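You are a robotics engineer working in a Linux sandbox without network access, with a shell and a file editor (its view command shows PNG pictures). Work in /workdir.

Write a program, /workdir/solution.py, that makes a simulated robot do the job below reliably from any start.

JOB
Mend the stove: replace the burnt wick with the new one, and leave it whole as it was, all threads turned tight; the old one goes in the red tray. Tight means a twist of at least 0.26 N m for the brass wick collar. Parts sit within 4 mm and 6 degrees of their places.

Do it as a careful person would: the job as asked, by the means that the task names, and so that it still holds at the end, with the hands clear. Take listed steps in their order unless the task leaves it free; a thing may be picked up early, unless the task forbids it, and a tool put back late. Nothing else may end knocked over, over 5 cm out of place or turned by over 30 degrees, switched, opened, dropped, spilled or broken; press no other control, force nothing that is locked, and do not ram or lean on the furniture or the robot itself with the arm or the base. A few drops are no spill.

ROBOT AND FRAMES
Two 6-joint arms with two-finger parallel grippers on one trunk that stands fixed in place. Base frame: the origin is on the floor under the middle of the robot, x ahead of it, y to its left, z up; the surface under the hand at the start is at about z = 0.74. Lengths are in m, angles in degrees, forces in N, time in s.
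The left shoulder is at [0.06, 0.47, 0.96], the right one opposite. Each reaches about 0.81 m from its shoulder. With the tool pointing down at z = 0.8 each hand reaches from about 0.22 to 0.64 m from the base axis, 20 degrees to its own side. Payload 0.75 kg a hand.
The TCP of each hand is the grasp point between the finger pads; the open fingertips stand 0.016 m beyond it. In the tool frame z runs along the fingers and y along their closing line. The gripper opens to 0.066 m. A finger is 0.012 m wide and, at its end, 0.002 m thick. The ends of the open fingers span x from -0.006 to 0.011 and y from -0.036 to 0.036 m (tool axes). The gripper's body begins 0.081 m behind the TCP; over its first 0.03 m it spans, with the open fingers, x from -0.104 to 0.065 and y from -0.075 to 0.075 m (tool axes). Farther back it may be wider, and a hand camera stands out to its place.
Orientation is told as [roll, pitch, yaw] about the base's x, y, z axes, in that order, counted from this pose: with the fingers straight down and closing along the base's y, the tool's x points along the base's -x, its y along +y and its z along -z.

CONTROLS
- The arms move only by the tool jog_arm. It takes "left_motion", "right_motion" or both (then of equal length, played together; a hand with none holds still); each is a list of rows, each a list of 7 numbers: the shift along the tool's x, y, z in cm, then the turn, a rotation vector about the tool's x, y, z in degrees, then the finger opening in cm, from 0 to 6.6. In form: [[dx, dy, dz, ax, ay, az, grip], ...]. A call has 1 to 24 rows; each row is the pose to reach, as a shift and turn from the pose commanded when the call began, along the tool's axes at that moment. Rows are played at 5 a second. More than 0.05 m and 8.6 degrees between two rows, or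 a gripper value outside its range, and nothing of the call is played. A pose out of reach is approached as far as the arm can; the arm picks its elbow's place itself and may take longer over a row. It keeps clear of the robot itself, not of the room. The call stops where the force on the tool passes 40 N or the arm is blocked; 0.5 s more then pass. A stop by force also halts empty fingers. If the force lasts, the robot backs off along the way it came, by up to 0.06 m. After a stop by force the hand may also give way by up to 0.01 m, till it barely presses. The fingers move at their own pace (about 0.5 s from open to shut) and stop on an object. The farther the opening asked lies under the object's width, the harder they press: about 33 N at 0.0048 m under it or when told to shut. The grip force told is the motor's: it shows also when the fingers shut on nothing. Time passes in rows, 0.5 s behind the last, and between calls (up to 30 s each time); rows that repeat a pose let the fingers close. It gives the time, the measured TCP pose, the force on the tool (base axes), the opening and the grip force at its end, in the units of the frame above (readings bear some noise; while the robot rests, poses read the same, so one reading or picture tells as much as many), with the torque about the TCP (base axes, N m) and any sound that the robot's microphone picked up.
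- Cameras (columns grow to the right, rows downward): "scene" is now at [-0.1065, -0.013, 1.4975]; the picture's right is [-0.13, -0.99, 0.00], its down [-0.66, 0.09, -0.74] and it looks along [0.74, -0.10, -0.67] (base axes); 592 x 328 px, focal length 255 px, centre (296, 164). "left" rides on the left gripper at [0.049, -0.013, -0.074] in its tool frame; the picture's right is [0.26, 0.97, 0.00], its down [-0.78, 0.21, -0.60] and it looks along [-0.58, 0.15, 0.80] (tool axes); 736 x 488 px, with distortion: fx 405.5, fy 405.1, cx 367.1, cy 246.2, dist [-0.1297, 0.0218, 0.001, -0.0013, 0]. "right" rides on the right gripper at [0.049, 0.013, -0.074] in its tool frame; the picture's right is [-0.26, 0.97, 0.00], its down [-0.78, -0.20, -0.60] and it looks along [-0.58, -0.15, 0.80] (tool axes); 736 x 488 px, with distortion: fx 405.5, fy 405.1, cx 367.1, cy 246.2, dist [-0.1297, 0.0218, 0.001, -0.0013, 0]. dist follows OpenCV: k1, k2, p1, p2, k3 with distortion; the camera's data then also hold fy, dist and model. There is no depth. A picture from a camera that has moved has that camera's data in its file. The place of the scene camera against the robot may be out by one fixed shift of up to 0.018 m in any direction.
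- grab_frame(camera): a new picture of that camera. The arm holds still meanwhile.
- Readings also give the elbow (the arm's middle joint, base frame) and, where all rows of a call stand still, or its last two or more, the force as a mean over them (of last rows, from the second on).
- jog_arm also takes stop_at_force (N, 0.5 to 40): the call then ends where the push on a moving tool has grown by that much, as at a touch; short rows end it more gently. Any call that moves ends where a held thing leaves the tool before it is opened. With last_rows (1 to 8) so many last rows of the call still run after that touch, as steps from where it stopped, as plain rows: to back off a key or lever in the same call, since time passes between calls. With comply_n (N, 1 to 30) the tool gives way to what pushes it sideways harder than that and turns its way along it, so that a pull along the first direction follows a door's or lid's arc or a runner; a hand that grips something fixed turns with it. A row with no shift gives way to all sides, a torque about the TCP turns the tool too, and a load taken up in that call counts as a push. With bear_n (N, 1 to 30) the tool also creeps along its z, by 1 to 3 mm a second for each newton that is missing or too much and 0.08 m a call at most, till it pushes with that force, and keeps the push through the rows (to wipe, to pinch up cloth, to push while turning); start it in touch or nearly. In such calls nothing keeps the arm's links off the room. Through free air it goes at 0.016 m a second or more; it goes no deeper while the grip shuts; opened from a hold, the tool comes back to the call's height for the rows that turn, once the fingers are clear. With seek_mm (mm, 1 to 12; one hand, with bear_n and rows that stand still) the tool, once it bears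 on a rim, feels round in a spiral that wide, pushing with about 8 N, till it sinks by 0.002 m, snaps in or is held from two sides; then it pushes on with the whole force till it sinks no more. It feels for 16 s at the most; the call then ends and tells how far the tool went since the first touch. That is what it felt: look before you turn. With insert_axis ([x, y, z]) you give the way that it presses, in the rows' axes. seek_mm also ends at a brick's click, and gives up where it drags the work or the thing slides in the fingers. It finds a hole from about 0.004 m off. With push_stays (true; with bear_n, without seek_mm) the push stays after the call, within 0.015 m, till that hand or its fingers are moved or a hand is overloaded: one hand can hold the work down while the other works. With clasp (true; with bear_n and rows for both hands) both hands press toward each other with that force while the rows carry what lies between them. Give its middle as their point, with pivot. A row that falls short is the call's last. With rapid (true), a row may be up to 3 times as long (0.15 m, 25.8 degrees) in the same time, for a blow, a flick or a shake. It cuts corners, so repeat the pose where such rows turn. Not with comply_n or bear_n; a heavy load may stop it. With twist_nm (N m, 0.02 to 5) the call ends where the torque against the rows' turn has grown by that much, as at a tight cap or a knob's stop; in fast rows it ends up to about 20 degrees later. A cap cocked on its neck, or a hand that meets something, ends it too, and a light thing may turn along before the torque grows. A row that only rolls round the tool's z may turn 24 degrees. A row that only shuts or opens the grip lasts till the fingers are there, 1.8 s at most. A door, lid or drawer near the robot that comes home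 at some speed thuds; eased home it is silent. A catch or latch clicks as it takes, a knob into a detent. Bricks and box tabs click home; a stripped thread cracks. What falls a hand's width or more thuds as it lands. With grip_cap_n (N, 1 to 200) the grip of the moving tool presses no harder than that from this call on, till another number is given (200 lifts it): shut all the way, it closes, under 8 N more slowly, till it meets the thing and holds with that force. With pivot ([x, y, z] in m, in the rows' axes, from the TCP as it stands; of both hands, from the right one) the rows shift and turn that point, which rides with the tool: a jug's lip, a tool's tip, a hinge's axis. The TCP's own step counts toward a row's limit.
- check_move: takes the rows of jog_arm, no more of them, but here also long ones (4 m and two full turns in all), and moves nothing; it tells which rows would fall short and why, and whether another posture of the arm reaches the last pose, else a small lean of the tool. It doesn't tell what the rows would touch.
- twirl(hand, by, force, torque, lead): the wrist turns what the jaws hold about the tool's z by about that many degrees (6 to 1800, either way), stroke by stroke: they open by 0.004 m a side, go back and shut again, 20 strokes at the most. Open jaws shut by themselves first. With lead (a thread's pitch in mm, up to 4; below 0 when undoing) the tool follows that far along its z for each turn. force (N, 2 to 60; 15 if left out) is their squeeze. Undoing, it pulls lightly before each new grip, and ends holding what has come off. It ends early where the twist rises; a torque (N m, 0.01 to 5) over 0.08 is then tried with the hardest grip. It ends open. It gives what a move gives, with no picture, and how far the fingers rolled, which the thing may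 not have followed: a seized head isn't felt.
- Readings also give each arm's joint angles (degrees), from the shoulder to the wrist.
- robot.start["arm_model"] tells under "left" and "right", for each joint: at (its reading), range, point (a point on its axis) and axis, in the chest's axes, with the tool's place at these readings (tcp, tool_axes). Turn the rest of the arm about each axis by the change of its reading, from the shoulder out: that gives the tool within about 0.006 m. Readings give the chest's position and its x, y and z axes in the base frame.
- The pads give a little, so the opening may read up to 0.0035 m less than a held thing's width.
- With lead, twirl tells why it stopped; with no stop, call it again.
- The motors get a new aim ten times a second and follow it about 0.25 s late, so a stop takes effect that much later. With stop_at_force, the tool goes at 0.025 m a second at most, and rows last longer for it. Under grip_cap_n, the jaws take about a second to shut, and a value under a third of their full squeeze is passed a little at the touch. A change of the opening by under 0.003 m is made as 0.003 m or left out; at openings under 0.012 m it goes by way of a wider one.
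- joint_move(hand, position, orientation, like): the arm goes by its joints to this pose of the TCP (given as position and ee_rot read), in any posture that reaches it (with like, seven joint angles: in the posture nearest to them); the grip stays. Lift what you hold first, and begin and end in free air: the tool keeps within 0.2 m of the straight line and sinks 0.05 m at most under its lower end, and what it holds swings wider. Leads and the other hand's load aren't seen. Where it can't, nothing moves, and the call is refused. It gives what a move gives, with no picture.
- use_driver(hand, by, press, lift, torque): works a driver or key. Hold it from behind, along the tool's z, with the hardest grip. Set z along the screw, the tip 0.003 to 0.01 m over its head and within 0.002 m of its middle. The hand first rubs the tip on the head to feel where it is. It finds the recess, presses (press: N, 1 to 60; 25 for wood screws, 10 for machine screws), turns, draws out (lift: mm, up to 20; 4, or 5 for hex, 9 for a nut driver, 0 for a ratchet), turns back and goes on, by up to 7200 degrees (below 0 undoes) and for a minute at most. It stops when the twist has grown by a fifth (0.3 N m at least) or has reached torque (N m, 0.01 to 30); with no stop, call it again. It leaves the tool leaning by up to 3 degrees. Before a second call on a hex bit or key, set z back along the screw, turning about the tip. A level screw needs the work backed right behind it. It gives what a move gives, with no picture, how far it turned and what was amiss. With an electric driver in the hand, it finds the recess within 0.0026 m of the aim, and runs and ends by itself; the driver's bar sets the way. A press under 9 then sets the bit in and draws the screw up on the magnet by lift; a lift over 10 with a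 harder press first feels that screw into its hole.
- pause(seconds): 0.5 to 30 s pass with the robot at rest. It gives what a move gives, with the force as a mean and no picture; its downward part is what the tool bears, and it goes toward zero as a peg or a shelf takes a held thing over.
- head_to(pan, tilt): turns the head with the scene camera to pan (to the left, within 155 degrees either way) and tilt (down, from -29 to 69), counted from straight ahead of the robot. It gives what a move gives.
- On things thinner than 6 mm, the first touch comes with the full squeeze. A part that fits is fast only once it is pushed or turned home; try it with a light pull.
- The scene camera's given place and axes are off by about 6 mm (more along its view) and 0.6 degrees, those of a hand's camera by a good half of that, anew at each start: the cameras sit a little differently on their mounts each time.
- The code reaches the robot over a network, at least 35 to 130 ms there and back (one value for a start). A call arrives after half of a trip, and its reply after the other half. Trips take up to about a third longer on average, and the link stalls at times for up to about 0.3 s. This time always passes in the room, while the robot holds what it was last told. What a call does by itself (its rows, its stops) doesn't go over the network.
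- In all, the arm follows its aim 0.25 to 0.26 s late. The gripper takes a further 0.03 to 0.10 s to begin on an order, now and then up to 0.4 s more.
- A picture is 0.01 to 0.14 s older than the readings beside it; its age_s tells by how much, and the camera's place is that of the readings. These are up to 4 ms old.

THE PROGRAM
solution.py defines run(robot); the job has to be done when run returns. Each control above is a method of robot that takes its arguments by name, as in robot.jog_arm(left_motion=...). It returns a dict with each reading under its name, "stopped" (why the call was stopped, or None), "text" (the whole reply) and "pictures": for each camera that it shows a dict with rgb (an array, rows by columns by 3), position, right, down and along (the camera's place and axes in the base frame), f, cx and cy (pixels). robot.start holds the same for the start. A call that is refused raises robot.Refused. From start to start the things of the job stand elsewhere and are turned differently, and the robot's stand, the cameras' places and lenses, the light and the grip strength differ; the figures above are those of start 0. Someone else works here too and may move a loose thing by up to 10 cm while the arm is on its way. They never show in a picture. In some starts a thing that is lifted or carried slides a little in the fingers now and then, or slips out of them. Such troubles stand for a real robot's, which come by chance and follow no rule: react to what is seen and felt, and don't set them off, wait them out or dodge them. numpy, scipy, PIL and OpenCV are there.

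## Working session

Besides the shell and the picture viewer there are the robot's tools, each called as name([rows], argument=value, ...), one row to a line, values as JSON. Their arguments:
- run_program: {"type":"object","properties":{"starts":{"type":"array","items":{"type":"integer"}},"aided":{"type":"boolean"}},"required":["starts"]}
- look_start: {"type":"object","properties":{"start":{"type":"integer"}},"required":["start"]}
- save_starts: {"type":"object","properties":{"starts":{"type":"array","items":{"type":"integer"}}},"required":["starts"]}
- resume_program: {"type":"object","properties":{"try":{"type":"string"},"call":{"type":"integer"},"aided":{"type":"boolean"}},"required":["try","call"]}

Start 0 reads:
time_s: 0.0
left_position: [0.3096, 0.1717, 1.0817]
left_ee_rot: [0.9, 0.9, -0.2]
left_force: [0.3, 0.3, 0.3]
left_ft_torque: [0.0, 0.01, 0.04]
left_finger_gap: 0.066
left_finger_force: 0.0
left_joint angles: [50.0, 6.9, 0.0, 77.3, 0.1, 97.1, 49.8]
left_elbow: [0.1211, 0.3972, 1.2511]
right_position: [0.3464, -0.0633, 1.0288]
right_ee_rot: [-1.0, 0.8, 0.4]
right_force: [-0.1, -0.2, 0.0]
right_ft_torque: [0.0, 0.01, 0.01]
right_finger_gap: 0.066
right_finger_force: 0.1
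right_joint angles: [54.8, 30.8, 0.0, 51.2, 0.1, 99.3, 54.4]
right_elbow: [0.1781, -0.303, 1.1872]
chest position: [-0.0001, 0.0001, 0.9599]
chest axes: [[1.0, 0.0, 0.0], [0.0, 1.0, 0.0], [0.0, 0.0, 1.0]]
head pan, tilt: [-7.4, 42.0]
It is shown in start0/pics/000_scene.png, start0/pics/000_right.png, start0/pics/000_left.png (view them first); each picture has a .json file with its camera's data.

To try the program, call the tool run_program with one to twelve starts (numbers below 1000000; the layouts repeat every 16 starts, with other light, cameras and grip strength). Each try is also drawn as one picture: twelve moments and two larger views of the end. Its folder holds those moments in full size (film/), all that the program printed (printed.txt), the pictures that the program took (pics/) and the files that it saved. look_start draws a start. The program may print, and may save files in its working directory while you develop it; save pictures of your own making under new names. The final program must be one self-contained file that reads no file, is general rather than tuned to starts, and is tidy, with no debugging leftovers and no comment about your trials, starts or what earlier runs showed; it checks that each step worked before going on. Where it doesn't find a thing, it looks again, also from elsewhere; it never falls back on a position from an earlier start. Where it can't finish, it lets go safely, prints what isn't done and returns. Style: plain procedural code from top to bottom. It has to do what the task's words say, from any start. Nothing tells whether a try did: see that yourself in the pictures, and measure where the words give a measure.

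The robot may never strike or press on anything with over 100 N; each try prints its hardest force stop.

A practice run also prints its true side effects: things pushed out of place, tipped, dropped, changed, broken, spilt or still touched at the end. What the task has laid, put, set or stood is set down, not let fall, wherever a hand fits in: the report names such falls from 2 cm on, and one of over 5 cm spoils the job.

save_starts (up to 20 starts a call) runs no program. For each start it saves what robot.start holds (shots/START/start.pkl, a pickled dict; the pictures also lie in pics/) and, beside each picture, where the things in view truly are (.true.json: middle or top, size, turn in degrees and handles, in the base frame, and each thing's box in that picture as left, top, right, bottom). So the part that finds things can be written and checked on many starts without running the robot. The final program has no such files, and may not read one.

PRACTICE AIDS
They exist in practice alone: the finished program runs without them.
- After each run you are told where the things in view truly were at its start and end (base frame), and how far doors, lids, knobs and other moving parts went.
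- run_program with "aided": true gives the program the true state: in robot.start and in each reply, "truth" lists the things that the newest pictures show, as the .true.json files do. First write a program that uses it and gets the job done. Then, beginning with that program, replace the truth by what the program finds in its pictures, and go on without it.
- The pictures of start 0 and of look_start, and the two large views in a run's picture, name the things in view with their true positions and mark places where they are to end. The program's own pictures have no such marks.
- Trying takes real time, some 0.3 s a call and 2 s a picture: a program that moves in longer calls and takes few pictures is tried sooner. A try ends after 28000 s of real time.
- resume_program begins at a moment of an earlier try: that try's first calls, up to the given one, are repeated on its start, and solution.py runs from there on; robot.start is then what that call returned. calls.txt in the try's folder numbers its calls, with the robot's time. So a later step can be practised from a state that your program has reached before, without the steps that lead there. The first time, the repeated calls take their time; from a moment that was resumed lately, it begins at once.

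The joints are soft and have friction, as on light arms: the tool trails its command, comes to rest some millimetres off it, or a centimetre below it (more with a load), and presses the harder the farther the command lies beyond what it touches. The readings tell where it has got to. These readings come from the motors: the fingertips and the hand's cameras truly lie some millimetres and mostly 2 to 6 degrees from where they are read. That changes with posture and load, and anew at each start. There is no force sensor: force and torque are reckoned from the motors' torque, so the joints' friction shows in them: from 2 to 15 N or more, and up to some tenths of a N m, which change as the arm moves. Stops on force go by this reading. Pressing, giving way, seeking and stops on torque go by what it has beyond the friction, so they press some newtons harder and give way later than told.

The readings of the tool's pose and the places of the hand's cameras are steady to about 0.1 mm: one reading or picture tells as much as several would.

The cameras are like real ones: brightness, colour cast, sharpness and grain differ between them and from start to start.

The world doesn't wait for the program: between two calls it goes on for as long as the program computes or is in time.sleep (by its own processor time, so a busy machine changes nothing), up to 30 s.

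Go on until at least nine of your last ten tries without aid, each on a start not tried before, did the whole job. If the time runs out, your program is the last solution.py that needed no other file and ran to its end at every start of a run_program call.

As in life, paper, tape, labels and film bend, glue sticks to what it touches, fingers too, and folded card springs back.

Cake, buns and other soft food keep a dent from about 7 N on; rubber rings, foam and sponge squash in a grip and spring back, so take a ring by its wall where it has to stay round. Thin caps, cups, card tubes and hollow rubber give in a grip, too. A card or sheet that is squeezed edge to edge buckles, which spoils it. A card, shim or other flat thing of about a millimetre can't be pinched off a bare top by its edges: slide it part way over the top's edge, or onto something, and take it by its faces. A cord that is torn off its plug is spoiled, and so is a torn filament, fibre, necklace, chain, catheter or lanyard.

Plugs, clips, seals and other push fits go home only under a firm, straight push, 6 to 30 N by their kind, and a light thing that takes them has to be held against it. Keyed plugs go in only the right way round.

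```bash
cd /workdir; ls -laR . | head -50; cat start0/pics/*.json; nproc; free -g; python3 -c "import cv2, numpy, scipy; print(cv2.__version__, numpy.__version__, scipy.__version__)"; pip list 2>/dev/null
```

```text
.:
total 16
drwxr-xr-x  4 agent agent 4096 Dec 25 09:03 .
drwxr-xr-x 22 root  root  4096 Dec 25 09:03 ..
drwxr-xr-x  2 agent agent 4096 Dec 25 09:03 pics
drwxr-xr-x  3 agent agent 4096 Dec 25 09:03 start0

./pics:
total 8
drwxr-xr-x 2 agent agent 4096 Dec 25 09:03 .
drwxr-xr-x 4 agent agent 4096 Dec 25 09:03 ..

./start0:
total 12
drwxr-xr-x 3 agent agent 4096 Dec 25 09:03 .
drwxr-xr-x 4 agent agent 4096 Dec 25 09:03 ..
drwxr-xr-x 2 agent agent 4096 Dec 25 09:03 pics

./start0/pics:
total 1160
drwxr-xr-x 2 agent agent   4096 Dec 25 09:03 .
drwxr-xr-x 3 agent agent   4096 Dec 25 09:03 ..
-rw-r--r-- 1 agent agent    275 Jan  1  1970 000_left.json
-rw-r--r-- 1 agent agent 496849 Jan  1  1970 000_left.png
-rw-r--r-- 1 agent agent    273 Jan  1  1970 000_right.json
-rw-r--r-- 1 agent agent 429371 Jan  1  1970 000_right.png
-rw-r--r-- 1 agent agent    199 Jan  1  1970 000_scene.json
-rw-r--r-- 1 agent agent 235032 Jan  1  1970 000_scene.png
{"position": [0.2624, 0.1583, 1.1564], "right": [-0.2514, 0.9677, 0.0183], "down": [0.7855, 0.1929, 0.5882], "along": [0.5657, 0.1622, -0.8086], "f": 405.5, "cx": 367.1, "cy": 246.2, "fy": 405.1, "dist": [-0.1297, 0.0218, 0.001, -0.0013, 0], "model": "radial", "age_s": 0.02}{"position": [0.2994, -0.0505, 1.1037], "right": [0.2497, 0.968, -0.0221], "down": [0.785, -0.189, 0.59], "along": [0.567, -0.1646, -0.8071], "f": 405.5, "cx": 367.1, "cy": 246.2, "fy": 405.1, "dist": [-0.1297, 0.0218, 0.001, -0.0013, 0], "model": "radial", "age_s": 0.041}{"position": [-0.1065, -0.013, 1.4975], "right": [-0.1282, -0.9917, 0.0], "down": [-0.663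, 0.0857, -0.7437], "along": [0.7375, -0.0953, -0.6686], "f": 254.8, "cx": 296.0, "cy": 164.0, "age_s": 0.048}2
               total        used        free      shared  buff/cache   available
Mem:               3           0           3           0           0           3
Swap:              0           0           0
4.12.0 2.3.5 1.16.1
```

View /workdir/start0/pics/000_scene.png

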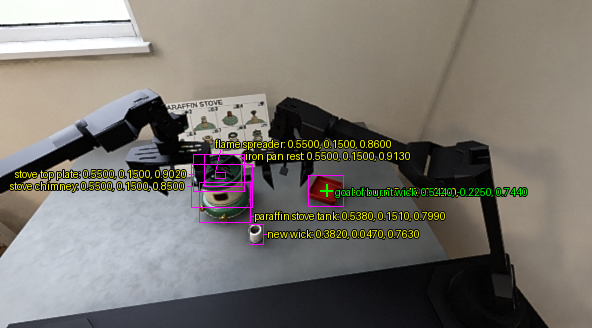

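View /workdir/start0/pics/000_right.png

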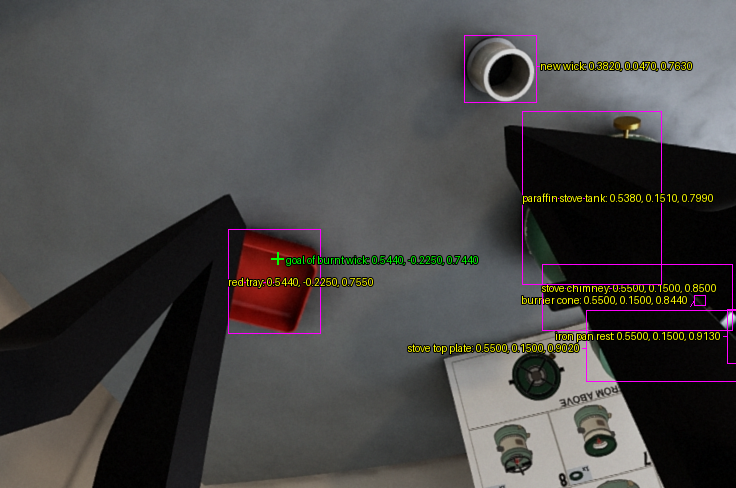

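View /workdir/start0/pics/000_left.png

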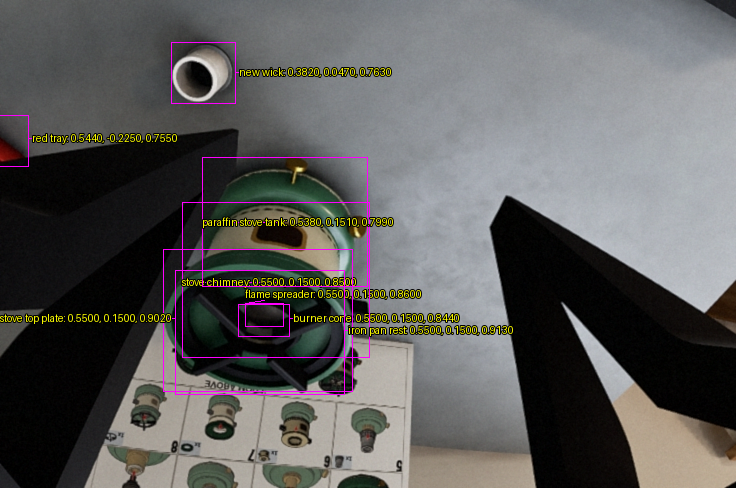

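save_starts(starts=[0,1,2,3,4,5,6,7,8,9,10,11,12,13,14,15])

```text
shots/0: start.pkl, pics/000_scene.true.json, pics/000_right.true.json, pics/000_left.true.json
shots/1: start.pkl, pics/000_scene.true.json, pics/000_right.true.json, pics/000_left.true.json
shots/2: start.pkl, pics/000_scene.true.json, pics/000_right.true.json, pics/000_left.true.json
shots/3: start.pkl, pics/000_scene.true.json, pics/000_right.true.json, pics/000_left.true.json
shots/4: start.pkl, pics/000_scene.true.json, pics/000_right.true.json, pics/000_left.true.json
shots/5: start.pkl, pics/000_scene.true.json, pics/000_right.true.json, pics/000_left.true.json
shots/6: start.pkl, pics/000_scene.true.json, pics/000_right.true.json, pics/000_left.true.json
shots/7: start.pkl, pics/000_scene.true.json, pics/000_right.true.json, pics/000_left.true.json
shots/8: start.pkl, pics/000_scene.true.json, pics/000_right.true.json, pics/000_left.true.json
shots/9: start.pkl, pics/000_scene.true.json, pics/000_right.true.json, pics/000_left.true.json
shots/10: start.pkl, pics/000_scene.true.json, pics/000_right.true.json, pics/000_left.true.json
shots/11: start.pkl, pics/000_scene.true.json, pics/000_right.true.json, pics/000_left.true.json
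shots/12: start.pkl, pics/000_scene.true.json, pics/000_right.true.json, pics/000_left.true.json
shots/13: start.pkl, pics/000_scene.true.json, pics/000_right.true.json, pics/000_left.true.json
shots/14: start.pkl, pics/000_scene.true.json, pics/000_right.true.json, pics/000_left.true.json
shots/15: start.pkl, pics/000_scene.true.json, pics/000_right.true.json, pics/000_left.true.json
```

```bash
cd /workdir; ls shots/0 shots/0/pics; cat shots/0/pics/*.true.json; python3 -c "
import pickle
d=pickle.load(open('shots/0/start.pkl','rb'))
for k,v in d.items():
    if k=='pictures':
        for c,p in v.items(): print(c,{a:(b if a!='rgb' else b.shape) for a,b in p.items()})
    else: print(k,repr(v))
"
```

```text
shots/0:
pics
start.pkl

shots/0/pics:
000_left.json
000_left.png
000_left.true.json
000_right.json
000_right.png
000_right.true.json
000_scene.json
000_scene.png
000_scene.true.json
{"time_s": 0.0, "things": [{"name": "new wick", "centre": [0.382, 0.047, 0.763], "size": [0.047, 0.047, 0.046], "yaw": -6.0, "tilt": 0, "foot_top_z": [0.74, 0.786], "box": [171, 42, 235, 103]}, {"name": "flame spreader", "centre": [0.55, 0.15, 0.86], "size": [0.045, 0.045, 0.04], "yaw": -90.0, "tilt": 0, "foot_top_z": [0.84, 0.88], "box": [245, 303, 283, 326]}, {"name": "burner cone", "centre": [0.55, 0.15, 0.844], "size": [0.08, 0.08, 0.083], "yaw": -90.0, "tilt": 0, "foot_top_z": [0.803, 0.886], "box": [238, 304, 289, 336]}, {"name": "stove chimney", "centre": [0.55, 0.15, 0.85], "size": [0.204, 0.138, 0.108], "yaw": -90.0, "tilt": 0, "foot_top_z": [0.796, 0.904], "handles": [[0.55, 0.239, 0.857], [0.55, 0.061, 0.857]], "box": [182, 202, 369, 357]}, {"name": "stove top plate", "centre": [0.55, 0.15, 0.902], "size": [0.164, 0.164, 0.02], "yaw": -90.0, "tilt": 0, "foot_top_z": [0.892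, 0.912], "box": [163, 249, 352, 391]}, {"name": "iron pan rest", "centre": [0.55, 0.15, 0.913], "size": [0.149, 0.149, 0.028], "yaw": -90.0, "tilt": 0, "foot_top_z": [0.899, 0.927], "box": [175, 270, 344, 394]}, {"name": "stove scrap", "top": [0.544, -0.225, 0.744], "size": [0.104, 0.104], "yaw": -123.0}, {"name": "red tray", "centre": [0.544, -0.225, 0.755], "size": [0.11, 0.11, 0.03], "yaw": -123.0, "tilt": 0, "foot_top_z": [0.74, 0.77], "box": [-26, 115, 28, 166]}, {"name": "paraffin stove tank", "centre": [0.538, 0.151, 0.799], "size": [0.174, 0.195, 0.118], "yaw": -90.0, "tilt": 0, "foot_top_z": [0.74, 0.858], "box": [202, 157, 367, 286]}]}{"time_s": 0.0, "things": [{"name": "new wick", "centre": [0.382, 0.047, 0.763], "size": [0.047, 0.047, 0.046], "yaw": -6.0, "tilt": 0, "foot_top_z": [0.74, 0.786], "box": [464, 35, 536, 102]}, {"name": "flame spreader", "centre": [0.55, 0.15, 0.86], "size": [0.045, 0.045, 0.04], "yaw": -90.0, "tilt": 0, "foot_top_z": [0.84, 0.88]}, {"name": "burner cone", "centre": [0.55, 0.15, 0.844], "size": [0.08, 0.08, 0.083], "yaw": -90.0, "tilt": 0, "foot_top_z": [0.803, 0.886], "box": [694, 295, 705, 305]}, {"name": "stove chimney", "centre": [0.55, 0.15, 0.85], "size": [0.204, 0.138, 0.108], "yaw": -90.0, "tilt": 0, "foot_top_z": [0.796, 0.904], "handles": [[0.55, 0.239, 0.857], [0.55, 0.061, 0.857]], "box": [542, 264, 732, 330]}, {"name": "stove top plate", "centre": [0.55, 0.15, 0.902], "size": [0.164, 0.164, 0.02], "yaw": -90.0, "tilt": 0, "foot_top_z": [0.892, 0.912], "box": [586, 310, 757, 381]}, {"name": "iron pan rest", "centre": [0.55, 0.15, 0.913], "size": [0.149, 0.149, 0.028], "yaw": -90.0, "tilt": 0, "foot_top_z": [0.899, 0.927], "box": [727, 309, 757, 363]}, {"name": "stove scrap", "top": [0.544, -0.225, 0.744], "size": [0.104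, 0.104], "yaw": -123.0}, {"name": "red tray", "centre": [0.544, -0.225, 0.755], "size": [0.11, 0.11, 0.03], "yaw": -123.0, "tilt": 0, "foot_top_z": [0.74, 0.77], "box": [228, 229, 320, 333]}, {"name": "paraffin stove tank", "centre": [0.538, 0.151, 0.799], "size": [0.174, 0.195, 0.118], "yaw": -90.0, "tilt": 0, "foot_top_z": [0.74, 0.858], "box": [522, 111, 661, 284]}]}{"time_s": 0.0, "things": [{"name": "new wick", "centre": [0.382, 0.047, 0.763], "size": [0.047, 0.047, 0.046], "yaw": -6.0, "tilt": 0, "foot_top_z": [0.74, 0.786], "box": [249, 224, 263, 244]}, {"name": "flame spreader", "centre": [0.55, 0.15, 0.86], "size": [0.045, 0.045, 0.04], "yaw": -90.0, "tilt": 0, "foot_top_z": [0.84, 0.88], "box": [215, 172, 225, 178]}, {"name": "burner cone", "centre": [0.55, 0.15, 0.844], "size": [0.08, 0.08, 0.083], "yaw": -90.0, "tilt": 0, "foot_top_z": [0.803, 0.886]}, {"name": "stove chimney", "centre": [0.55, 0.15, 0.85], "size": [0.204, 0.138, 0.108], "yaw": -90.0, "tilt": 0, "foot_top_z": [0.796, 0.904], "handles": [[0.55, 0.239, 0.857], [0.55, 0.061, 0.857]], "box": [191, 164, 252, 207]}, {"name": "stove top plate", "centre": [0.55, 0.15, 0.902], "size": [0.164, 0.164, 0.02], "yaw": -90.0, "tilt": 0, "foot_top_z": [0.892, 0.912], "box": [193, 154, 244, 191]}, {"name": "iron pan rest", "centre": [0.55, 0.15, 0.913], "size": [0.149, 0.149, 0.028], "yaw": -90.0, "tilt": 0, "foot_top_z": [0.899, 0.927], "box": [204, 154, 241, 186]}, {"name": "stove scrap", "top": [0.544, -0.225, 0.744], "size": [0.104, 0.104], "yaw": -123.0}, {"name": "red tray", "centre": [0.544, -0.225, 0.755], "size": [0.11, 0.11, 0.03], "yaw": -123.0, "tilt": 0, "foot_top_z": [0.74, 0.77], "box": [308, 175, 343, 206]}, {"name": "paraffin stove tank", "centre": [0.538, 0.151, 0.799], "size": [0.174, 0.195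, 0.118], "yaw": -90.0, "tilt": 0, "foot_top_z": [0.74, 0.858], "box": [199, 182, 250, 222]}]}stopped None
text 'time_s: 0.0\nleft_position: [0.3096, 0.1717, 1.0817]\nleft_ee_rot: [0.9, 0.9, -0.2]\nleft_force: [0.3, 0.3, 0.3]\nleft_ft_torque: [0.0, 0.01, 0.04]\nleft_finger_gap: 0.066\nleft_finger_force: 0.0\nleft_joint angles: [50.0, 6.9, 0.0, 77.3, 0.1, 97.1, 49.8]\nleft_elbow: [0.1211, 0.3972, 1.2511]\nright_position: [0.3464, -0.0633, 1.0288]\nright_ee_rot: [-1.0, 0.8, 0.4]\nright_force: [-0.1, -0.2, 0.0]\nright_ft_torque: [0.0, 0.01, 0.01]\nright_finger_gap: 0.066\nright_finger_force: 0.1\nright_joint angles: [54.8, 30.8, 0.0, 51.2, 0.1, 99.3, 54.4]\nright_elbow: [0.1781, -0.303, 1.1872]\nchest position: [-0.0001, 0.0001, 0.9599]\nchest axes: [[1.0, 0.0, 0.0], [0.0, 1.0, 0.0], [0.0, 0.0, 1.0]]\nhead pan, tilt: [-7.4, 42.0]'
time_s 0.0
left_position [0.3096, 0.1717, 1.0817]
left_ee_rot [0.9, 0.9, -0.2]
left_force [0.3, 0.3, 0.3]
left_ft_torque [0.0, 0.01, 0.04]
left_finger_gap 0.066
left_finger_force 0.0
left_joint angles [50.0, 6.9, 0.0, 77.3, 0.1, 97.1, 49.8]
left_elbow [0.1211, 0.3972, 1.2511]
right_position [0.3464, -0.0633, 1.0288]
right_ee_rot [-1.0, 0.8, 0.4]
right_force [-0.1, -0.2, 0.0]
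right_ft_torque [0.0, 0.01, 0.01]
right_finger_gap 0.066
right_finger_force 0.1
right_joint angles [54.8, 30.8, 0.0, 51.2, 0.1, 99.3, 54.4]
right_elbow [0.1781, -0.303, 1.1872]
chest position [-0.0001, 0.0001, 0.9599]
chest axes [[1.0, 0.0, 0.0], [0.0, 1.0, 0.0], [0.0, 0.0, 1.0]]
head pan, tilt [-7.4, 42.0]
scene {'position': array([-0.1065, -0.013 ,  1.4975]), 'right': array([-0.1282, -0.9917,  0.    ]), 'down': array([-0.663 ,  0.0857, -0.7437]), 'along': array([ 0.7375, -0.0953, -0.6686]), 'f': 254.8, 'cx': 296.0, 'cy': 164.0, 'age_s': 0.048, 'rgb': (328, 592, 3)}
right {'position': array([ 0.2994, -0.0505,  1.1037]), 'right': array([ 0.2497,  0.968 , -0.0221]), 'down': array([ 0.785, -0.189,  0.59 ]), 'along': array([ 0.567 , -0.1646, -0.8071]), 'f': 405.5, 'cx': 367.1, 'cy': 246.2, 'fy': 405.1, 'dist': array([-0.1297,  0.0218,  0.001 , -0.0013,  0.    ]), 'model': 'radial', 'age_s': 0.041, 'rgb': (488, 736, 3)}
left {'position': array([0.2624, 0.1583, 1.1564]), 'right': array([-0.2514,  0.9677,  0.0183]), 'down': array([0.7855, 0.1929, 0.5882]), 'along': array([ 0.5657,  0.1622, -0.8086]), 'f': 405.5, 'cx': 367.1, 'cy': 246.2, 'fy': 405.1, 'dist': array([-0.1297,  0.0218,  0.001 , -0.0013,  0.    ]), 'model': 'radial', 'age_s': 0.02, 'rgb': (488, 736, 3)}
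arm_model {'left': {'at': [50.02, 6.87, 0.0, 77.3, 0.1, 97.13, 49.8], 'range': [[-175.0, 175.0], [-104.0, 70.0], [0.0, 0.0], [2.0, 178.0], [-175.0, 175.0], [-105.0, 126.0], [-175.0, 175.0]], 'point': [[0.06, 0.47, -0.048], [0.06, 0.47, 0.0], [0.06, 0.47, 0.0], [0.121, 0.3972, 0.2907], [0.2489, 0.2448, 0.311], [0.3128, 0.1685, 0.3212], [0.3112, 0.1702, 0.2165]], 'axis': [[0.0, 0.0, -1.0], [0.7662, 0.6426, 0.0], [0.0, 0.0, 0.0], [0.7662, 0.6426, 0.0], [-0.6393, 0.7622, -0.1016], [0.7663, 0.6424, -0.0018], [0.016, -0.0162, 0.9997]], 'slides': [False, False, False, False, False, False, False], 'tcp': [0.3097, 0.1718, 0.1215], 'tool_axes': [[-0.9999, 0.003, 0.0152], [0.0033, 0.9999, 0.0161], [-0.0152, 0.0162, -0.9998]]}, 'right': {'at': [54.83, 30.83, 0.0, 51.21, 0.09, 99.27, 54.35], 'range': [[-175.0, 175.0], [-104.0, 70.0], [0.0, 0.0], [2.0, 178.0], [-175.0, 175.0], [-105.0, 126.0], [-175.0, 175.0]], 'point': [[0.06, -0.47, -0.0481], [0.06, -0.47, 0.0], [0.06, -0.47, 0.0], [0.178, -0.3025, 0.2271], [0.2921, -0.1406, 0.2548], [0.3492, -0.0597, 0.2686], [0.3477, -0.0615, 0.1639]], 'axis': [[0.0, 0.0, 1.0], [-0.8174, 0.5761, 0.0], [0.0, 0.0, 0.0], [-0.8174, 0.5761, 0.0], [0.5705, 0.8095, 0.1385], [-0.8175, 0.5759, 0.0016], [-0.0145, -0.0178, -0.9997]], 'slides': [False, False, False, False, False, False, False], 'tcp': [0.3464, -0.0632, 0.0689], 'tool_axes': [[-0.9999, -0.0076, 0.0138], [-0.0079, 0.9998, -0.0177], [-0.0137, -0.0178, -0.9997]]}}
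```

```bash
cd /workdir; python3 -c "
from PIL import Image
W=Image.new('RGB',(592*3,328*3))
for i in range(9):
    W.paste(Image.open(f'shots/{i}/pics/000_scene.png'),((i%3)*592,(i//3)*328))
W.save('pics/scenes_a.png')
W=Image.new('RGB',(592*3,328*3))
for i in range(7):
    W.paste(Image.open(f'shots/{i+9}/pics/000_scene.png'),((i%3)*592,(i//3)*328))
W.save('pics/scenes_b.png')
"
```

```text
(no output)
```

View /workdir/pics/scenes_a.png

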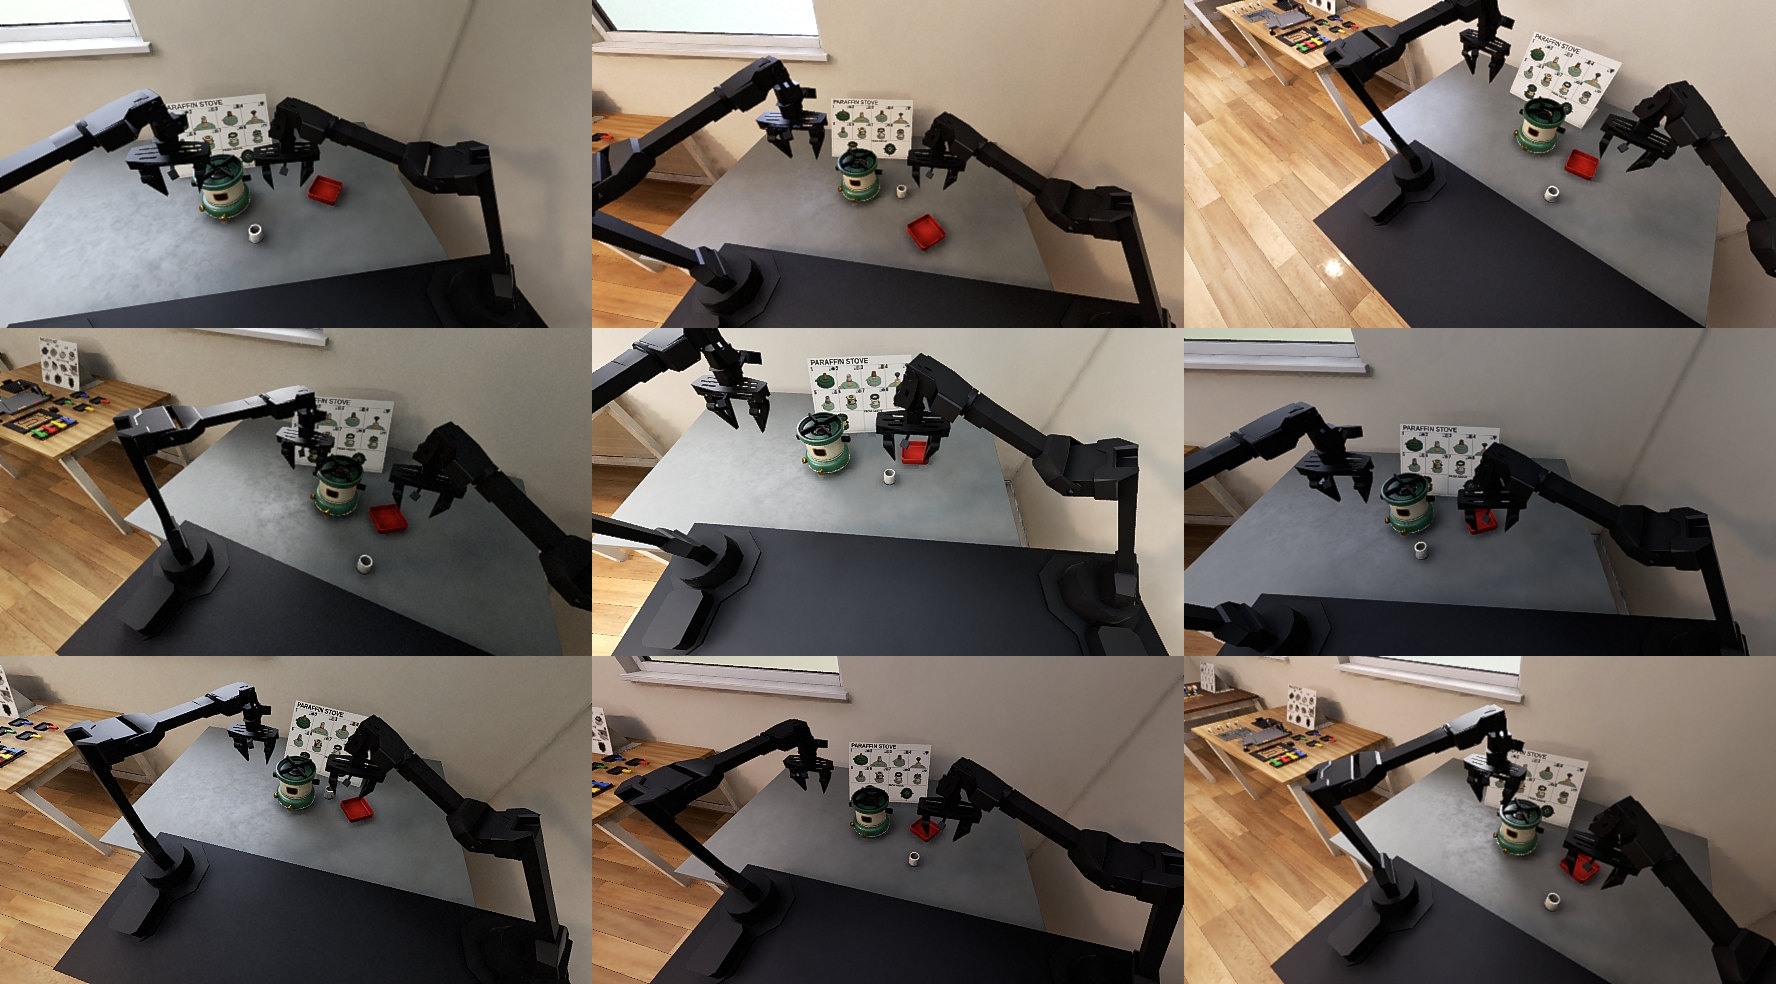

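View /workdir/pics/scenes_b.png

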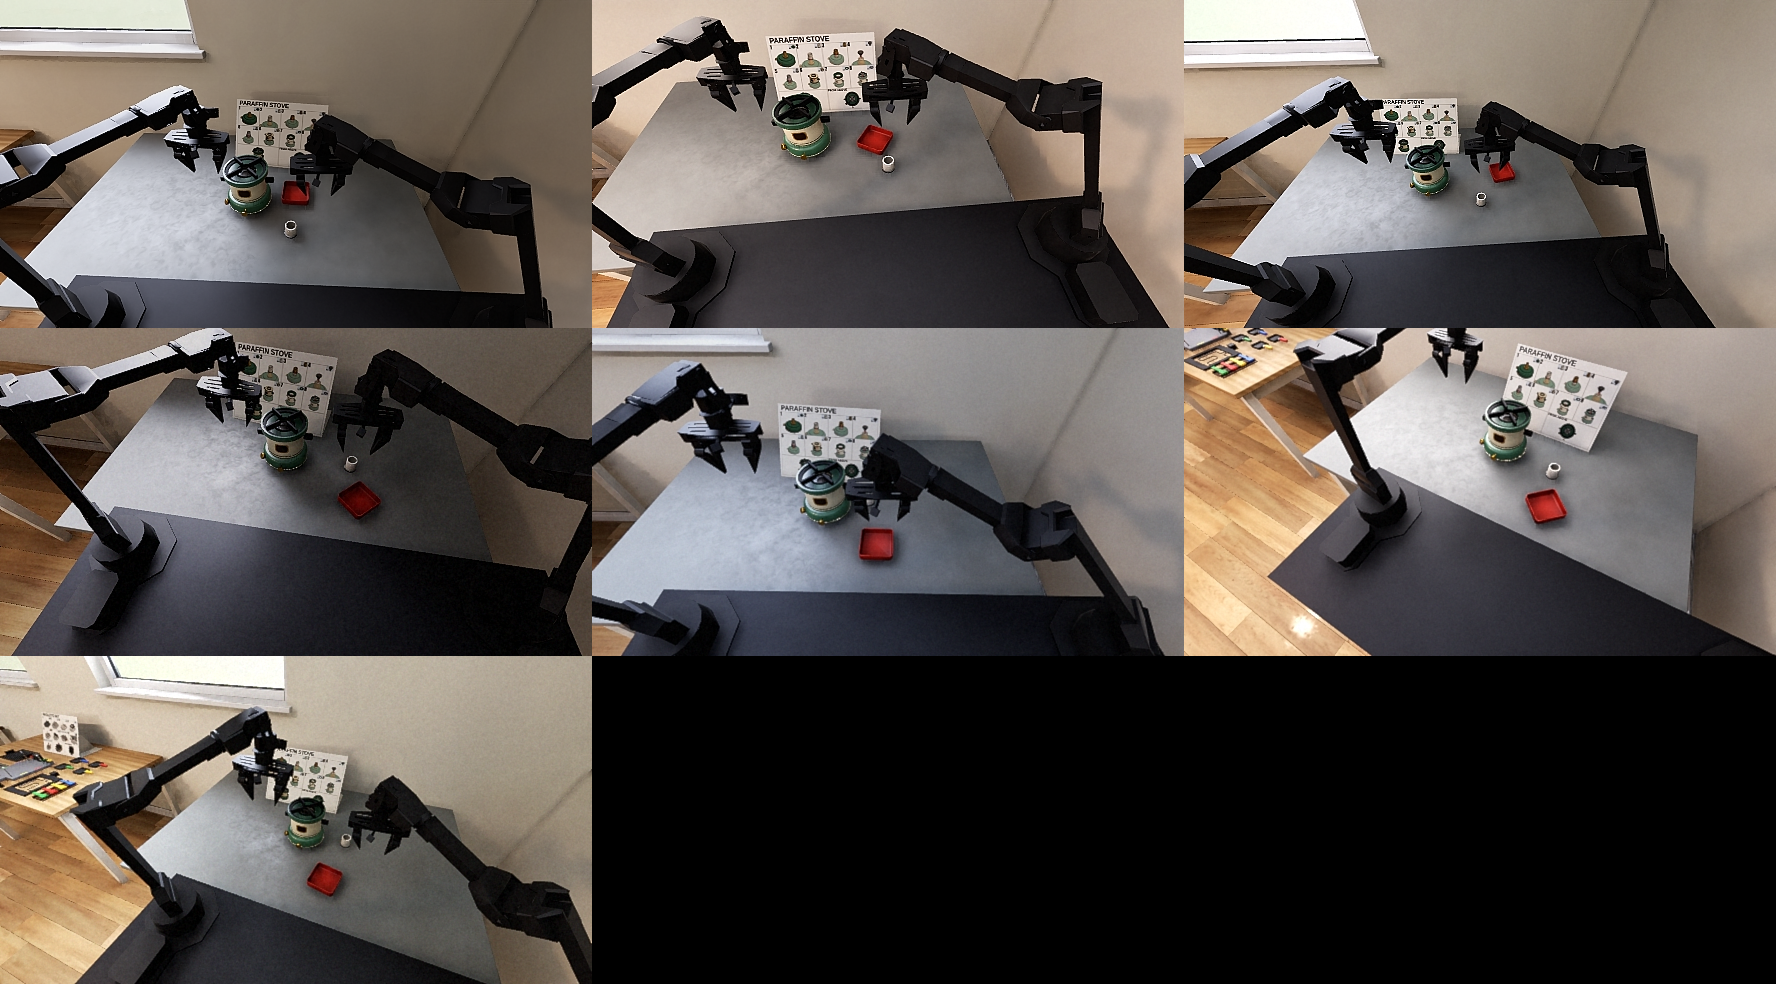

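```bash
cd /workdir; python3 -c "
import json,pickle,glob
for i in range(16):
    T={}
    for c in ['scene','left','right']:
        for t in json.load(open(f'shots/{i}/pics/000_{c}.true.json'))['things']:
            T[t['name']]=t
    d=pickle.load(open(f'shots/{i}/start.pkl','rb'))
    print(i,[ (n[:8],T[n].get('centre'),T[n]['yaw']) for n in ['stove chimney','new wick','red tray']], d['head pan, tilt'],d['pictures']['scene']['position'],d['pictures']['scene']['f'])
    print('    ',d['left_position'],d['right_position'],d['left_ee_rot'],d['right_ee_rot'],d['chest position'],[ (n[:8],T[n]['yaw'],T[n]['size']) for n in T if n not in ['new wick','red tray','stove scrap']][:0], set(T)-{'new wick','flame spreader','burner cone','stove chimney','stove top plate','iron pan rest','stove scrap','red tray','paraffin stove tank'})
    print('    ',[(T[n]['yaw'],T[n]['size']) for n in ['stove chimney','stove top plate','iron pan rest','paraffin stove tank','new wick'] if n in T])
"
```

```text
0 [('stove ch', [0.55, 0.15, 0.85], -90.0), ('new wick', [0.382, 0.047, 0.763], -6.0), ('red tray', [0.544, -0.225, 0.755], -123.0)] [-7.4, 42.0] [-0.1065 -0.013   1.4975] 254.8
     [0.3096, 0.1717, 1.0817] [0.3464, -0.0633, 1.0288] [0.9, 0.9, -0.2] [-1.0, 0.8, 0.4] [-0.0001, 0.0001, 0.9599] [] set()
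     [(-90.0, [0.204, 0.138, 0.108]), (-90.0, [0.164, 0.164, 0.02]), (-90.0, [0.149, 0.149, 0.028]), (-90.0, [0.174, 0.195, 0.118]), (-6.0, [0.047, 0.047, 0.046])]
1 [('stove ch', [0.55, 0.25, 0.85], -90.0), ('new wick', [0.537, 0.062, 0.763], 105.0), ('red tray', [0.359, -0.046, 0.755], -51.0)] [8.4, 41.0] [-0.1058  0.0149  1.4991] 217.2
     [0.2914, 0.3015, 1.15] [0.3494, -0.0388, 1.0282] [0.7, 0.8, 0.0] [-1.1, 0.8, 0.5] [-0.0, -0.0, 0.9599] [] set()
     [(-90.0, [0.204, 0.138, 0.108]), (-90.0, [0.164, 0.164, 0.02]), (-90.0, [0.149, 0.149, 0.028]), (-90.0, [0.174, 0.195, 0.118]), (105.0, [0.047, 0.047, 0.046])]
2 [('stove ch', [0.55, 0.25, 0.85], -90.0), ('new wick', [0.328, 0.069, 0.763], 120.0), ('red tray', [0.533, 0.032, 0.755], 96.0)] [36.8, 53.4] [-0.1366  0.0527  1.4785] 220.0
     [0.3528, 0.4106, 1.1032] [0.3502, -0.0304, 1.0286] [0.3, 1.1, -0.1] [-1.1, 0.8, 0.4] [0.0001, -0.0, 0.9599] [] set()
     [(-90.0, [0.204, 0.138, 0.108]), (-90.0, [0.164, 0.164, 0.02]), (-90.0, [0.149, 0.149, 0.028]), (-90.0, [0.174, 0.195, 0.118]), (120.0, [0.047, 0.047, 0.046])]
3 [('stove ch', [0.55, 0.2, 0.85], -90.0), ('new wick', [0.313, 0.023, 0.763], 125.0), ('red tray', [0.536, -0.007, 0.755], -55.0)] [25.4, 45.5] [-0.1188  0.0418  1.4913] 249.3
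     [0.3792, 0.2647, 1.0307] [0.3496, -0.0369, 1.0282] [0.6, 1.1, -0.1] [-1.1, 0.9, 0.5] [0.0001, -0.0001, 0.96] [] set()
     [(-90.0, [0.204, 0.138, 0.108]), (-90.0, [0.164, 0.164, 0.02]), (-90.0, [0.149, 0.149, 0.028]), (-90.0, [0.174, 0.195, 0.118]), (125.0, [0.047, 0.047, 0.046])]
4 [('stove ch', [0.55, 0.3, 0.85], -90.0), ('new wick', [0.459, 0.044, 0.763], -76.0), ('red tray', [0.604, -0.051, 0.755], -88.0)] [4.9, 53.4] [-0.1194  0.0075  1.4785] 240.9
     [0.3194, 0.3696, 1.0969] [0.2868, -0.022, 1.0596] [0.3, 0.9, -0.1] [-1.1, 0.7, 0.4] [0.0, 0.0, 0.9599] [] set()
     [(-90.0, [0.204, 0.138, 0.108]), (-90.0, [0.164, 0.164, 0.02]), (-90.0, [0.149, 0.149, 0.028]), (-90.0, [0.174, 0.195, 0.118]), (-76.0, [0.047, 0.047, 0.046])]
5 [('stove ch', [0.55, 0.3, 0.85], -90.0), ('new wick', [0.387, 0.225, 0.763], 14.0), ('red tray', [0.547, 0.028, 0.755], 112.0)] [3.6, 41.7] [-0.1056  0.0064  1.4979] 247.2
     [0.3035, 0.3255, 1.0958] [0.2872, -0.0103, 1.0284] [0.6, 0.9, 0.0] [-1.2, 0.6, 0.5] [0.0001, -0.0002, 0.9601] [] set()
     [(-90.0, [0.204, 0.138, 0.108]), (-90.0, [0.164, 0.164, 0.02]), (-90.0, [0.149, 0.149, 0.028]), (-90.0, [0.174, 0.195, 0.118]), (14.0, [0.047, 0.047, 0.046])]
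6 [('stove ch', [0.55, 0.2, 0.85], -90.0), ('new wick', [0.599, 0.053, 0.763], 166.0), ('red tray', [0.536, -0.078, 0.755], -57.0)] [15.0, 52.3] [-0.1206  0.0231  1.4802] 215.0
     [0.4252, 0.3038, 1.0307] [0.3519, -0.0186, 1.0278] [0.5, 1.1, -0.1] [-1.0, 0.7, 0.4] [-0.0, 0.0001, 0.96] [] set()
     [(-90.0, [0.204, 0.138, 0.108]), (-90.0, [0.164, 0.164, 0.02]), (-90.0, [0.149, 0.149, 0.028]), (-90.0, [0.174, 0.195, 0.118]), (166.0, [0.047, 0.047, 0.046])]
7 [('stove ch', [0.55, 0.25, 0.85], -90.0), ('new wick', [0.387, 0.021, 0.763], 65.0), ('red tray', [0.575, -0.007, 0.755], 57.0)] [13.4, 44.8] [-0.1113  0.0229  1.4926] 209.5
     [0.3916, 0.3931, 1.0575] [0.2848, -0.0423, 1.0534] [0.3, 1.1, 0.0] [-1.2, 0.6, 0.4] [-0.0, 0.0, 0.9601] [] set()
     [(-90.0, [0.204, 0.138, 0.108]), (-90.0, [0.164, 0.164, 0.02]), (-90.0, [0.149, 0.149, 0.028]), (-90.0, [0.174, 0.195, 0.118]), (65.0, [0.047, 0.047, 0.046])]
8 [('stove ch', [0.55, 0.3, 0.85], -90.0), ('new wick', [0.348, 0.071, 0.763], -36.0), ('red tray', [0.552, 0.035, 0.755], -113.0)] [32.6, 42.6] [-0.1221  0.0542  1.4964] 236.1
     [0.302, 0.2899, 1.1315] [0.2861, 0.0187, 1.0273] [0.6, 0.9, -0.2] [-1.2, 0.6, 0.5] [-0.0, -0.0002, 0.96] [] set()
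     [(-90.0, [0.204, 0.138, 0.108]), (-90.0, [0.164, 0.164, 0.02]), (-90.0, [0.149, 0.149, 0.028]), (-90.0, [0.174, 0.195, 0.118]), (-36.0, [0.047, 0.047, 0.046])]
9 [('stove ch', [0.55, 0.2, 0.85], -90.0), ('new wick', [0.398, 0.026, 0.763], 147.0), ('red tray', [0.581, 0.015, 0.755], 88.0)] [2.0, 40.7] [-0.1044  0.0037  1.4998] 240.3
     [0.3759, 0.2531, 1.0685] [0.3469, -0.0612, 1.0284] [0.6, 0.9, -0.1] [-1.1, 0.8, 0.4] [-0.0001, 0.0, 0.96] [] set()
     [(-90.0, [0.204, 0.138, 0.108]), (-90.0, [0.164, 0.164, 0.02]), (-90.0, [0.149, 0.149, 0.028]), (-90.0, [0.174, 0.195, 0.118]), (147.0, [0.047, 0.047, 0.046])]
10 [('stove ch', [0.55, 0.25, 0.85], -90.0), ('new wick', [0.398, -0.048, 0.763], 166.0), ('red tray', [0.527, -0.009, 0.755], -120.0)] [-5.6, 53.0] [-0.1189 -0.0087  1.4791] 248.9
     [0.4337, 0.3314, 1.0305] [0.3459, -0.0659, 1.0287] [0.5, 1.2, -0.2] [-1.0, 0.8, 0.4] [0.0, 0.0001, 0.96] [] set()
     [(-90.0, [0.204, 0.138, 0.108]), (-90.0, [0.164, 0.164, 0.02]), (-90.0, [0.149, 0.149, 0.028]), (-90.0, [0.174, 0.195, 0.118]), (166.0, [0.047, 0.047, 0.046])]
11 [('stove ch', [0.55, 0.2, 0.85], -90.0), ('new wick', [0.413, -0.036, 0.763], -50.0), ('red tray', [0.583, -0.153, 0.755], -79.0)] [-3.2, 43.9] [-0.1078 -0.0055  1.4941] 198.4
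     [0.3213, 0.2686, 1.1131] [0.3477, -0.0567, 1.0289] [0.7, 0.8, -0.1] [-1.1, 0.8, 0.3] [-0.0, 0.0, 0.9599] [] set()
     [(-90.0, [0.204, 0.138, 0.108]), (-90.0, [0.164, 0.164, 0.02]), (-90.0, [0.149, 0.149, 0.028]), (-90.0, [0.174, 0.195, 0.118]), (-50.0, [0.047, 0.047, 0.046])]
12 [('stove ch', [0.55, 0.15, 0.85], -90.0), ('new wick', [0.529, -0.108, 0.763], -30.0), ('red tray', [0.373, -0.14, 0.755], 45.0)] [9.3, 55.8] [-0.1235  0.0137  1.4749] 242.8
     [0.3935, 0.2553, 1.0305] [0.3431, -0.0782, 1.0287] [0.7, 1.1, -0.2] [-1.1, 0.8, 0.4] [-0.0002, -0.0001, 0.9599] [] set()
     [(-90.0, [0.204, 0.138, 0.108]), (-90.0, [0.164, 0.164, 0.02]), (-90.0, [0.149, 0.149, 0.028]), (-90.0, [0.174, 0.195, 0.118]), (-30.0, [0.047, 0.047, 0.046])]
13 [('stove ch', [0.55, 0.25, 0.85], -90.0), ('new wick', [0.582, 0.096, 0.763], 59.0), ('red tray', [0.377, 0.055, 0.755], -91.0)] [1.3, 45.4] [-0.1093  0.0022  1.4915] 258.8
     [0.3386, 0.3543, 1.1219] [0.2867, 0.0145, 1.0286] [0.4, 1.0, -0.1] [-1.1, 0.6, 0.6] [-0.0001, 0.0001, 0.96] [] set()
     [(-90.0, [0.204, 0.138, 0.108]), (-90.0, [0.164, 0.164, 0.02]), (-90.0, [0.149, 0.149, 0.028]), (-90.0, [0.174, 0.195, 0.118]), (59.0, [0.047, 0.047, 0.046])]Traceback (most recent call last):
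  File "<string>", line 9, in <module>
    print(i,[ (n[:8],T[n].get('centre'),T[n]['yaw']) for n in ['stove chimney','new wick','red tray']], d['head pan, tilt'],d['pictures']['scene']['position'],d['pictures']['scene']['f'])
                     ~^^^
KeyError: 'red tray'
```

look_start(start=4)

```text
time_s: 0.0
left_position: [0.3194, 0.3696, 1.0969]
left_ee_rot: [0.3, 0.9, -0.1]
left_force: [-0.3, 0.5, 0.2]
left_ft_torque: [0.0, 0.01, -0.04]
left_finger_gap: 0.066
left_finger_force: 0.1
left_joint angles: [21.1, -14.4, 0.0, 98.4, 0.1, 97.0, 21.0]
left_elbow: [0.0439, 0.4761, 1.2651]
right_position: [0.2868, -0.022, 1.0596]
right_ee_rot: [-1.1, 0.7, 0.4]
right_force: [0.5, -0.7, -0.4]
right_ft_torque: [0.0, 0.02, 0.02]
right_finger_gap: 0.066
right_finger_force: 0.0
right_joint angles: [63.1, 34.7, 0.0, 38.6, 0.1, 108.1, 62.6]
right_elbow: [0.1591, -0.2741, 1.1731]
chest position: [0.0, 0.0, 0.9599]
chest axes: [[1.0, -0.0002, 0.0], [0.0002, 1.0, 0.0], [0.0, 0.0, 1.0]]
head pan, tilt: [4.9, 53.4]
pictures: runs/002_start4/pics/000_scene.png, runs/002_start4/pics/000_right.png, runs/002_start4/pics/000_left.png
```

```bash
mkdir -p /workdir/dev; cd /workdir; cat > solution.py <<'EOF'
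import numpy as np, os, sys, time
from scipy.spatial.transform import Rotation as Rot
R0=np.diag([-1.,1.,-1.])
def rot(rpy): return Rot.from_euler('xyz',rpy,degrees=True).as_matrix()@R0
def run(robot):
    print(os.getcwd(), os.listdir('.'), os.cpu_count(), sys.version, [a for a in dir(robot) if not a.startswith('_')])
    st={'r':robot.start}
    cmd={h:(np.array(robot.start[h+'_position']),rot(robot.start[h+'_ee_rot'])) for h in ('left','right')}
    def go(h,p,rpy,g=6.6):
        p=np.array(p,float);R=rot(rpy)
        p0,Ra=cmd[h]
        d=Ra.T@(p-p0); w=Rot.from_matrix(Ra.T@R).as_rotvec(degrees=True)
        n=int(max(1,np.ceil(np.linalg.norm(d)/0.025),np.ceil(np.linalg.norm(w)/6)))
        rows=[[*(d*100*k/n),*(w*k/n),g] for k in range(1,n+1)]
        rows=[[float(v) for v in r] for r in rows]
        r=robot.jog_arm(**{h+'_motion':rows+[rows[-1]]*(2 if n<23 else 0)})
        cmd[h]=(p,R)
        print(h,p,rpy,'->',r[h+'_position'],r[h+'_ee_rot'],r[h+'_force'],r['stopped'],list(r['pictures']))
        return r
    r=go('left',[0.5,0.15,1.08],[0,0,0]); print(r['text']); print(r.keys())
    r=robot.grab_frame(camera='left');print(r['text']); print(r.keys())
    for p,o in [([0.62,0.15,1.08],[0,0,0]),([0.66,0.2,1.04],[0,-10,0]),([0.66,0.05,1.04],[0,-10,0]),([0.55,0.15,1.0],[0,15,0]),([0.5,0.15,0.98],[0,0,0]),([0.55,0.15,1.05],[0,30,0]),([0.40,0.15,1.0],[0,0,0]),([0.36,0.15,0.88],[0,-10,0])]:
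        go('left',p,o); robot.grab_frame(camera='left')
    r=robot.head_to(pan=10,tilt=45);print(r['text'])
    robot.grab_frame(camera='scene')
EOF
```

```text
(no output)
```

run_program(starts=[0], aided=true)

```text
start 0: the program ran to its end; ended at 20 s after 20 calls; force stops 0; side effects: none; picture: runs/003_start0/film.png
truly, at the start (base frame, m): new wick middle [0.382, 0.047, 0.763], turned -6.0 degrees; flame spreader middle [0.55, 0.15, 0.86], turned -90.0 degrees; burner cone middle [0.55, 0.15, 0.844], turned -90.0 degrees; stove chimney middle [0.55, 0.15, 0.85], turned -90.0 degrees; stove top plate middle [0.55, 0.15, 0.902], turned -90.0 degrees; iron pan rest middle [0.55, 0.15, 0.913], turned -90.0 degrees; stove scrap top [0.544, -0.225, 0.744], turned -123.0 degrees; red tray middle [0.544, -0.225, 0.755], turned -123.0 degrees; paraffin stove tank middle [0.538, 0.151, 0.799], turned -90.0 degrees
truly, at the end (base frame, m): new wick middle [0.382, 0.047, 0.763], turned -6.0 degrees; flame spreader middle [0.55, 0.15, 0.86], turned -90.0 degrees; burner cone middle [0.55, 0.15, 0.844], turned -90.0 degrees; stove chimney middle [0.55, 0.15, 0.85], turned -90.0 degrees; stove top plate middle [0.55, 0.15, 0.902], turned -90.0 degrees; iron pan rest middle [0.55, 0.15, 0.913], turned -90.0 degrees; stove scrap top [0.544, -0.225, 0.744], turned -123.0 degrees; paraffin stove tank middle [0.538, 0.151, 0.799], turned -90.0 degrees; red tray middle [0.544, -0.225, 0.755], turned -123.0 degrees
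t_ft_torque: [-0.05, 0.0, -0.01]
right_finger_gap: 0.066
right_finger_force: 0.0
right_joint angles: [54.8, 30.8, 0.0, 51.3, 0.2, 99.1, 54.4]
right_elbow: [0.1781, -0.303, 1.1872]
left joints allow a turn about the tool's z of: [210.0, -130.0]
chest position: [-0.0001, 0.0001, 0.9599]
chest axes: [[1.0, 0.0, 0.0], [0.0, 1.0, 0.0], [0.0, 0.0, 1.0]]
head pan, tilt: [-7.4, 42.0]
dict_keys(['stopped', 'text', 'time_s', 'left_position', 'left_ee_rot', 'left_force', 'left_ft_torque', 'left_finger_gap', 'left_finger_force', 'left_joint angles', 'left_elbow', 'left hand out of reach, approached as far as the arm can', 'right_position', 'right_ee_rot', 'right_force', 'right_ft_torque', 'right_finger_gap', 'right_finger_force', 'right_joint angles', 'right_elbow', "left joints allow a turn about the tool's z of", 'chest position', 'chest axes', 'head pan, tilt', 'truth', 'pictures'])
taken
dict_keys(['stopped', 'text', 'taken', 'truth', 'pictures'])
left [0.62 0.15 1.08] [0, 0, 0] -> [0.4636, 0.1516, 1.0774] [0.2, 0.6, 0.2] [-0.1, -1.4, -0.3] None []
left [0.66 0.2  1.04] [0, -10, 0] -> [0.5038, 0.2007, 1.0304] [0.3, -8.5, 0.1] [6.5, -4.9, 2.7] None []
left [0.66 0.05 1.04] [0, -10, 0] -> [0.5032, 0.1202, 1.0376] [0.2, -9.4, -0.3] [-2.1, 1.5, -0.7] None []
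left [0.55 0.15 1.  ] [0, 15, 0] -> [0.3924, 0.2166, 0.9932] [0.5, 15.4, 0.1] [4.5, -3.5, 1.2] None []
left [0.5  0.15 0.98] [0, 0, 0] -> [0.3446, 0.2204, 0.9761] [0.2, 0.6, 0.0] [3.8, -2.0, 0.7] None []
left [0.55 0.15 1.05] [0, 30, 0] -> [0.3908, 0.219, 1.0487] [-0.3, 30.1, -0.5] [-5.4, 3.4, -2.2] None []
left [0.4  0.15 1.  ] [0, 0, 0] -> [0.2446, 0.2195, 0.9977] [0.1, 0.2, -0.2] [2.7, -2.6, 1.3] None []
left [0.36 0.15 0.88] [0, -10, 0] -> [0.2042, 0.2176, 0.8838] [-0.6, -10.6, 0.1] [0.5, -1.2, 1.4] None []
time_s: 19.5
left_position: [0.204, 0.2178, 0.8836]
left_ee_rot: [-0.6, -10.6, 0.0]
left_force: [0.7, -0.5, 2.0]
left_ft_torque: [0.06, 0.06, 0.01]
left_finger_gap: 0.066
left_finger_force: 0.1
left_joint angles: [66.8, -4.6, 0.0, 132.4, -12.8, 48.2, 74.9]
left_elbow: [0.074, 0.438, 1.2639]
right_position: [0.3456, -0.0639, 1.0281]
right_ee_rot: [-1.1, 1.1, 0.4]
right_force: [-1.3, -3.6, -2.0]
right_ft_torque: [0.07, -0.02, 0.01]
right_finger_gap: 0.066
right_finger_force: 0.0
right_joint angles: [54.8, 30.8, 0.0, 51.5, 0.3, 99.3, 54.3]
right_elbow: [0.1781, -0.303, 1.1872]
chest position: [-0.0001, 0.0001, 0.9599]
chest axes: [[1.0, 0.0, 0.0], [0.0, 1.0, 0.0], [0.0, 0.0, 1.0]]
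head pan, tilt: [10.0, 45.1]
```

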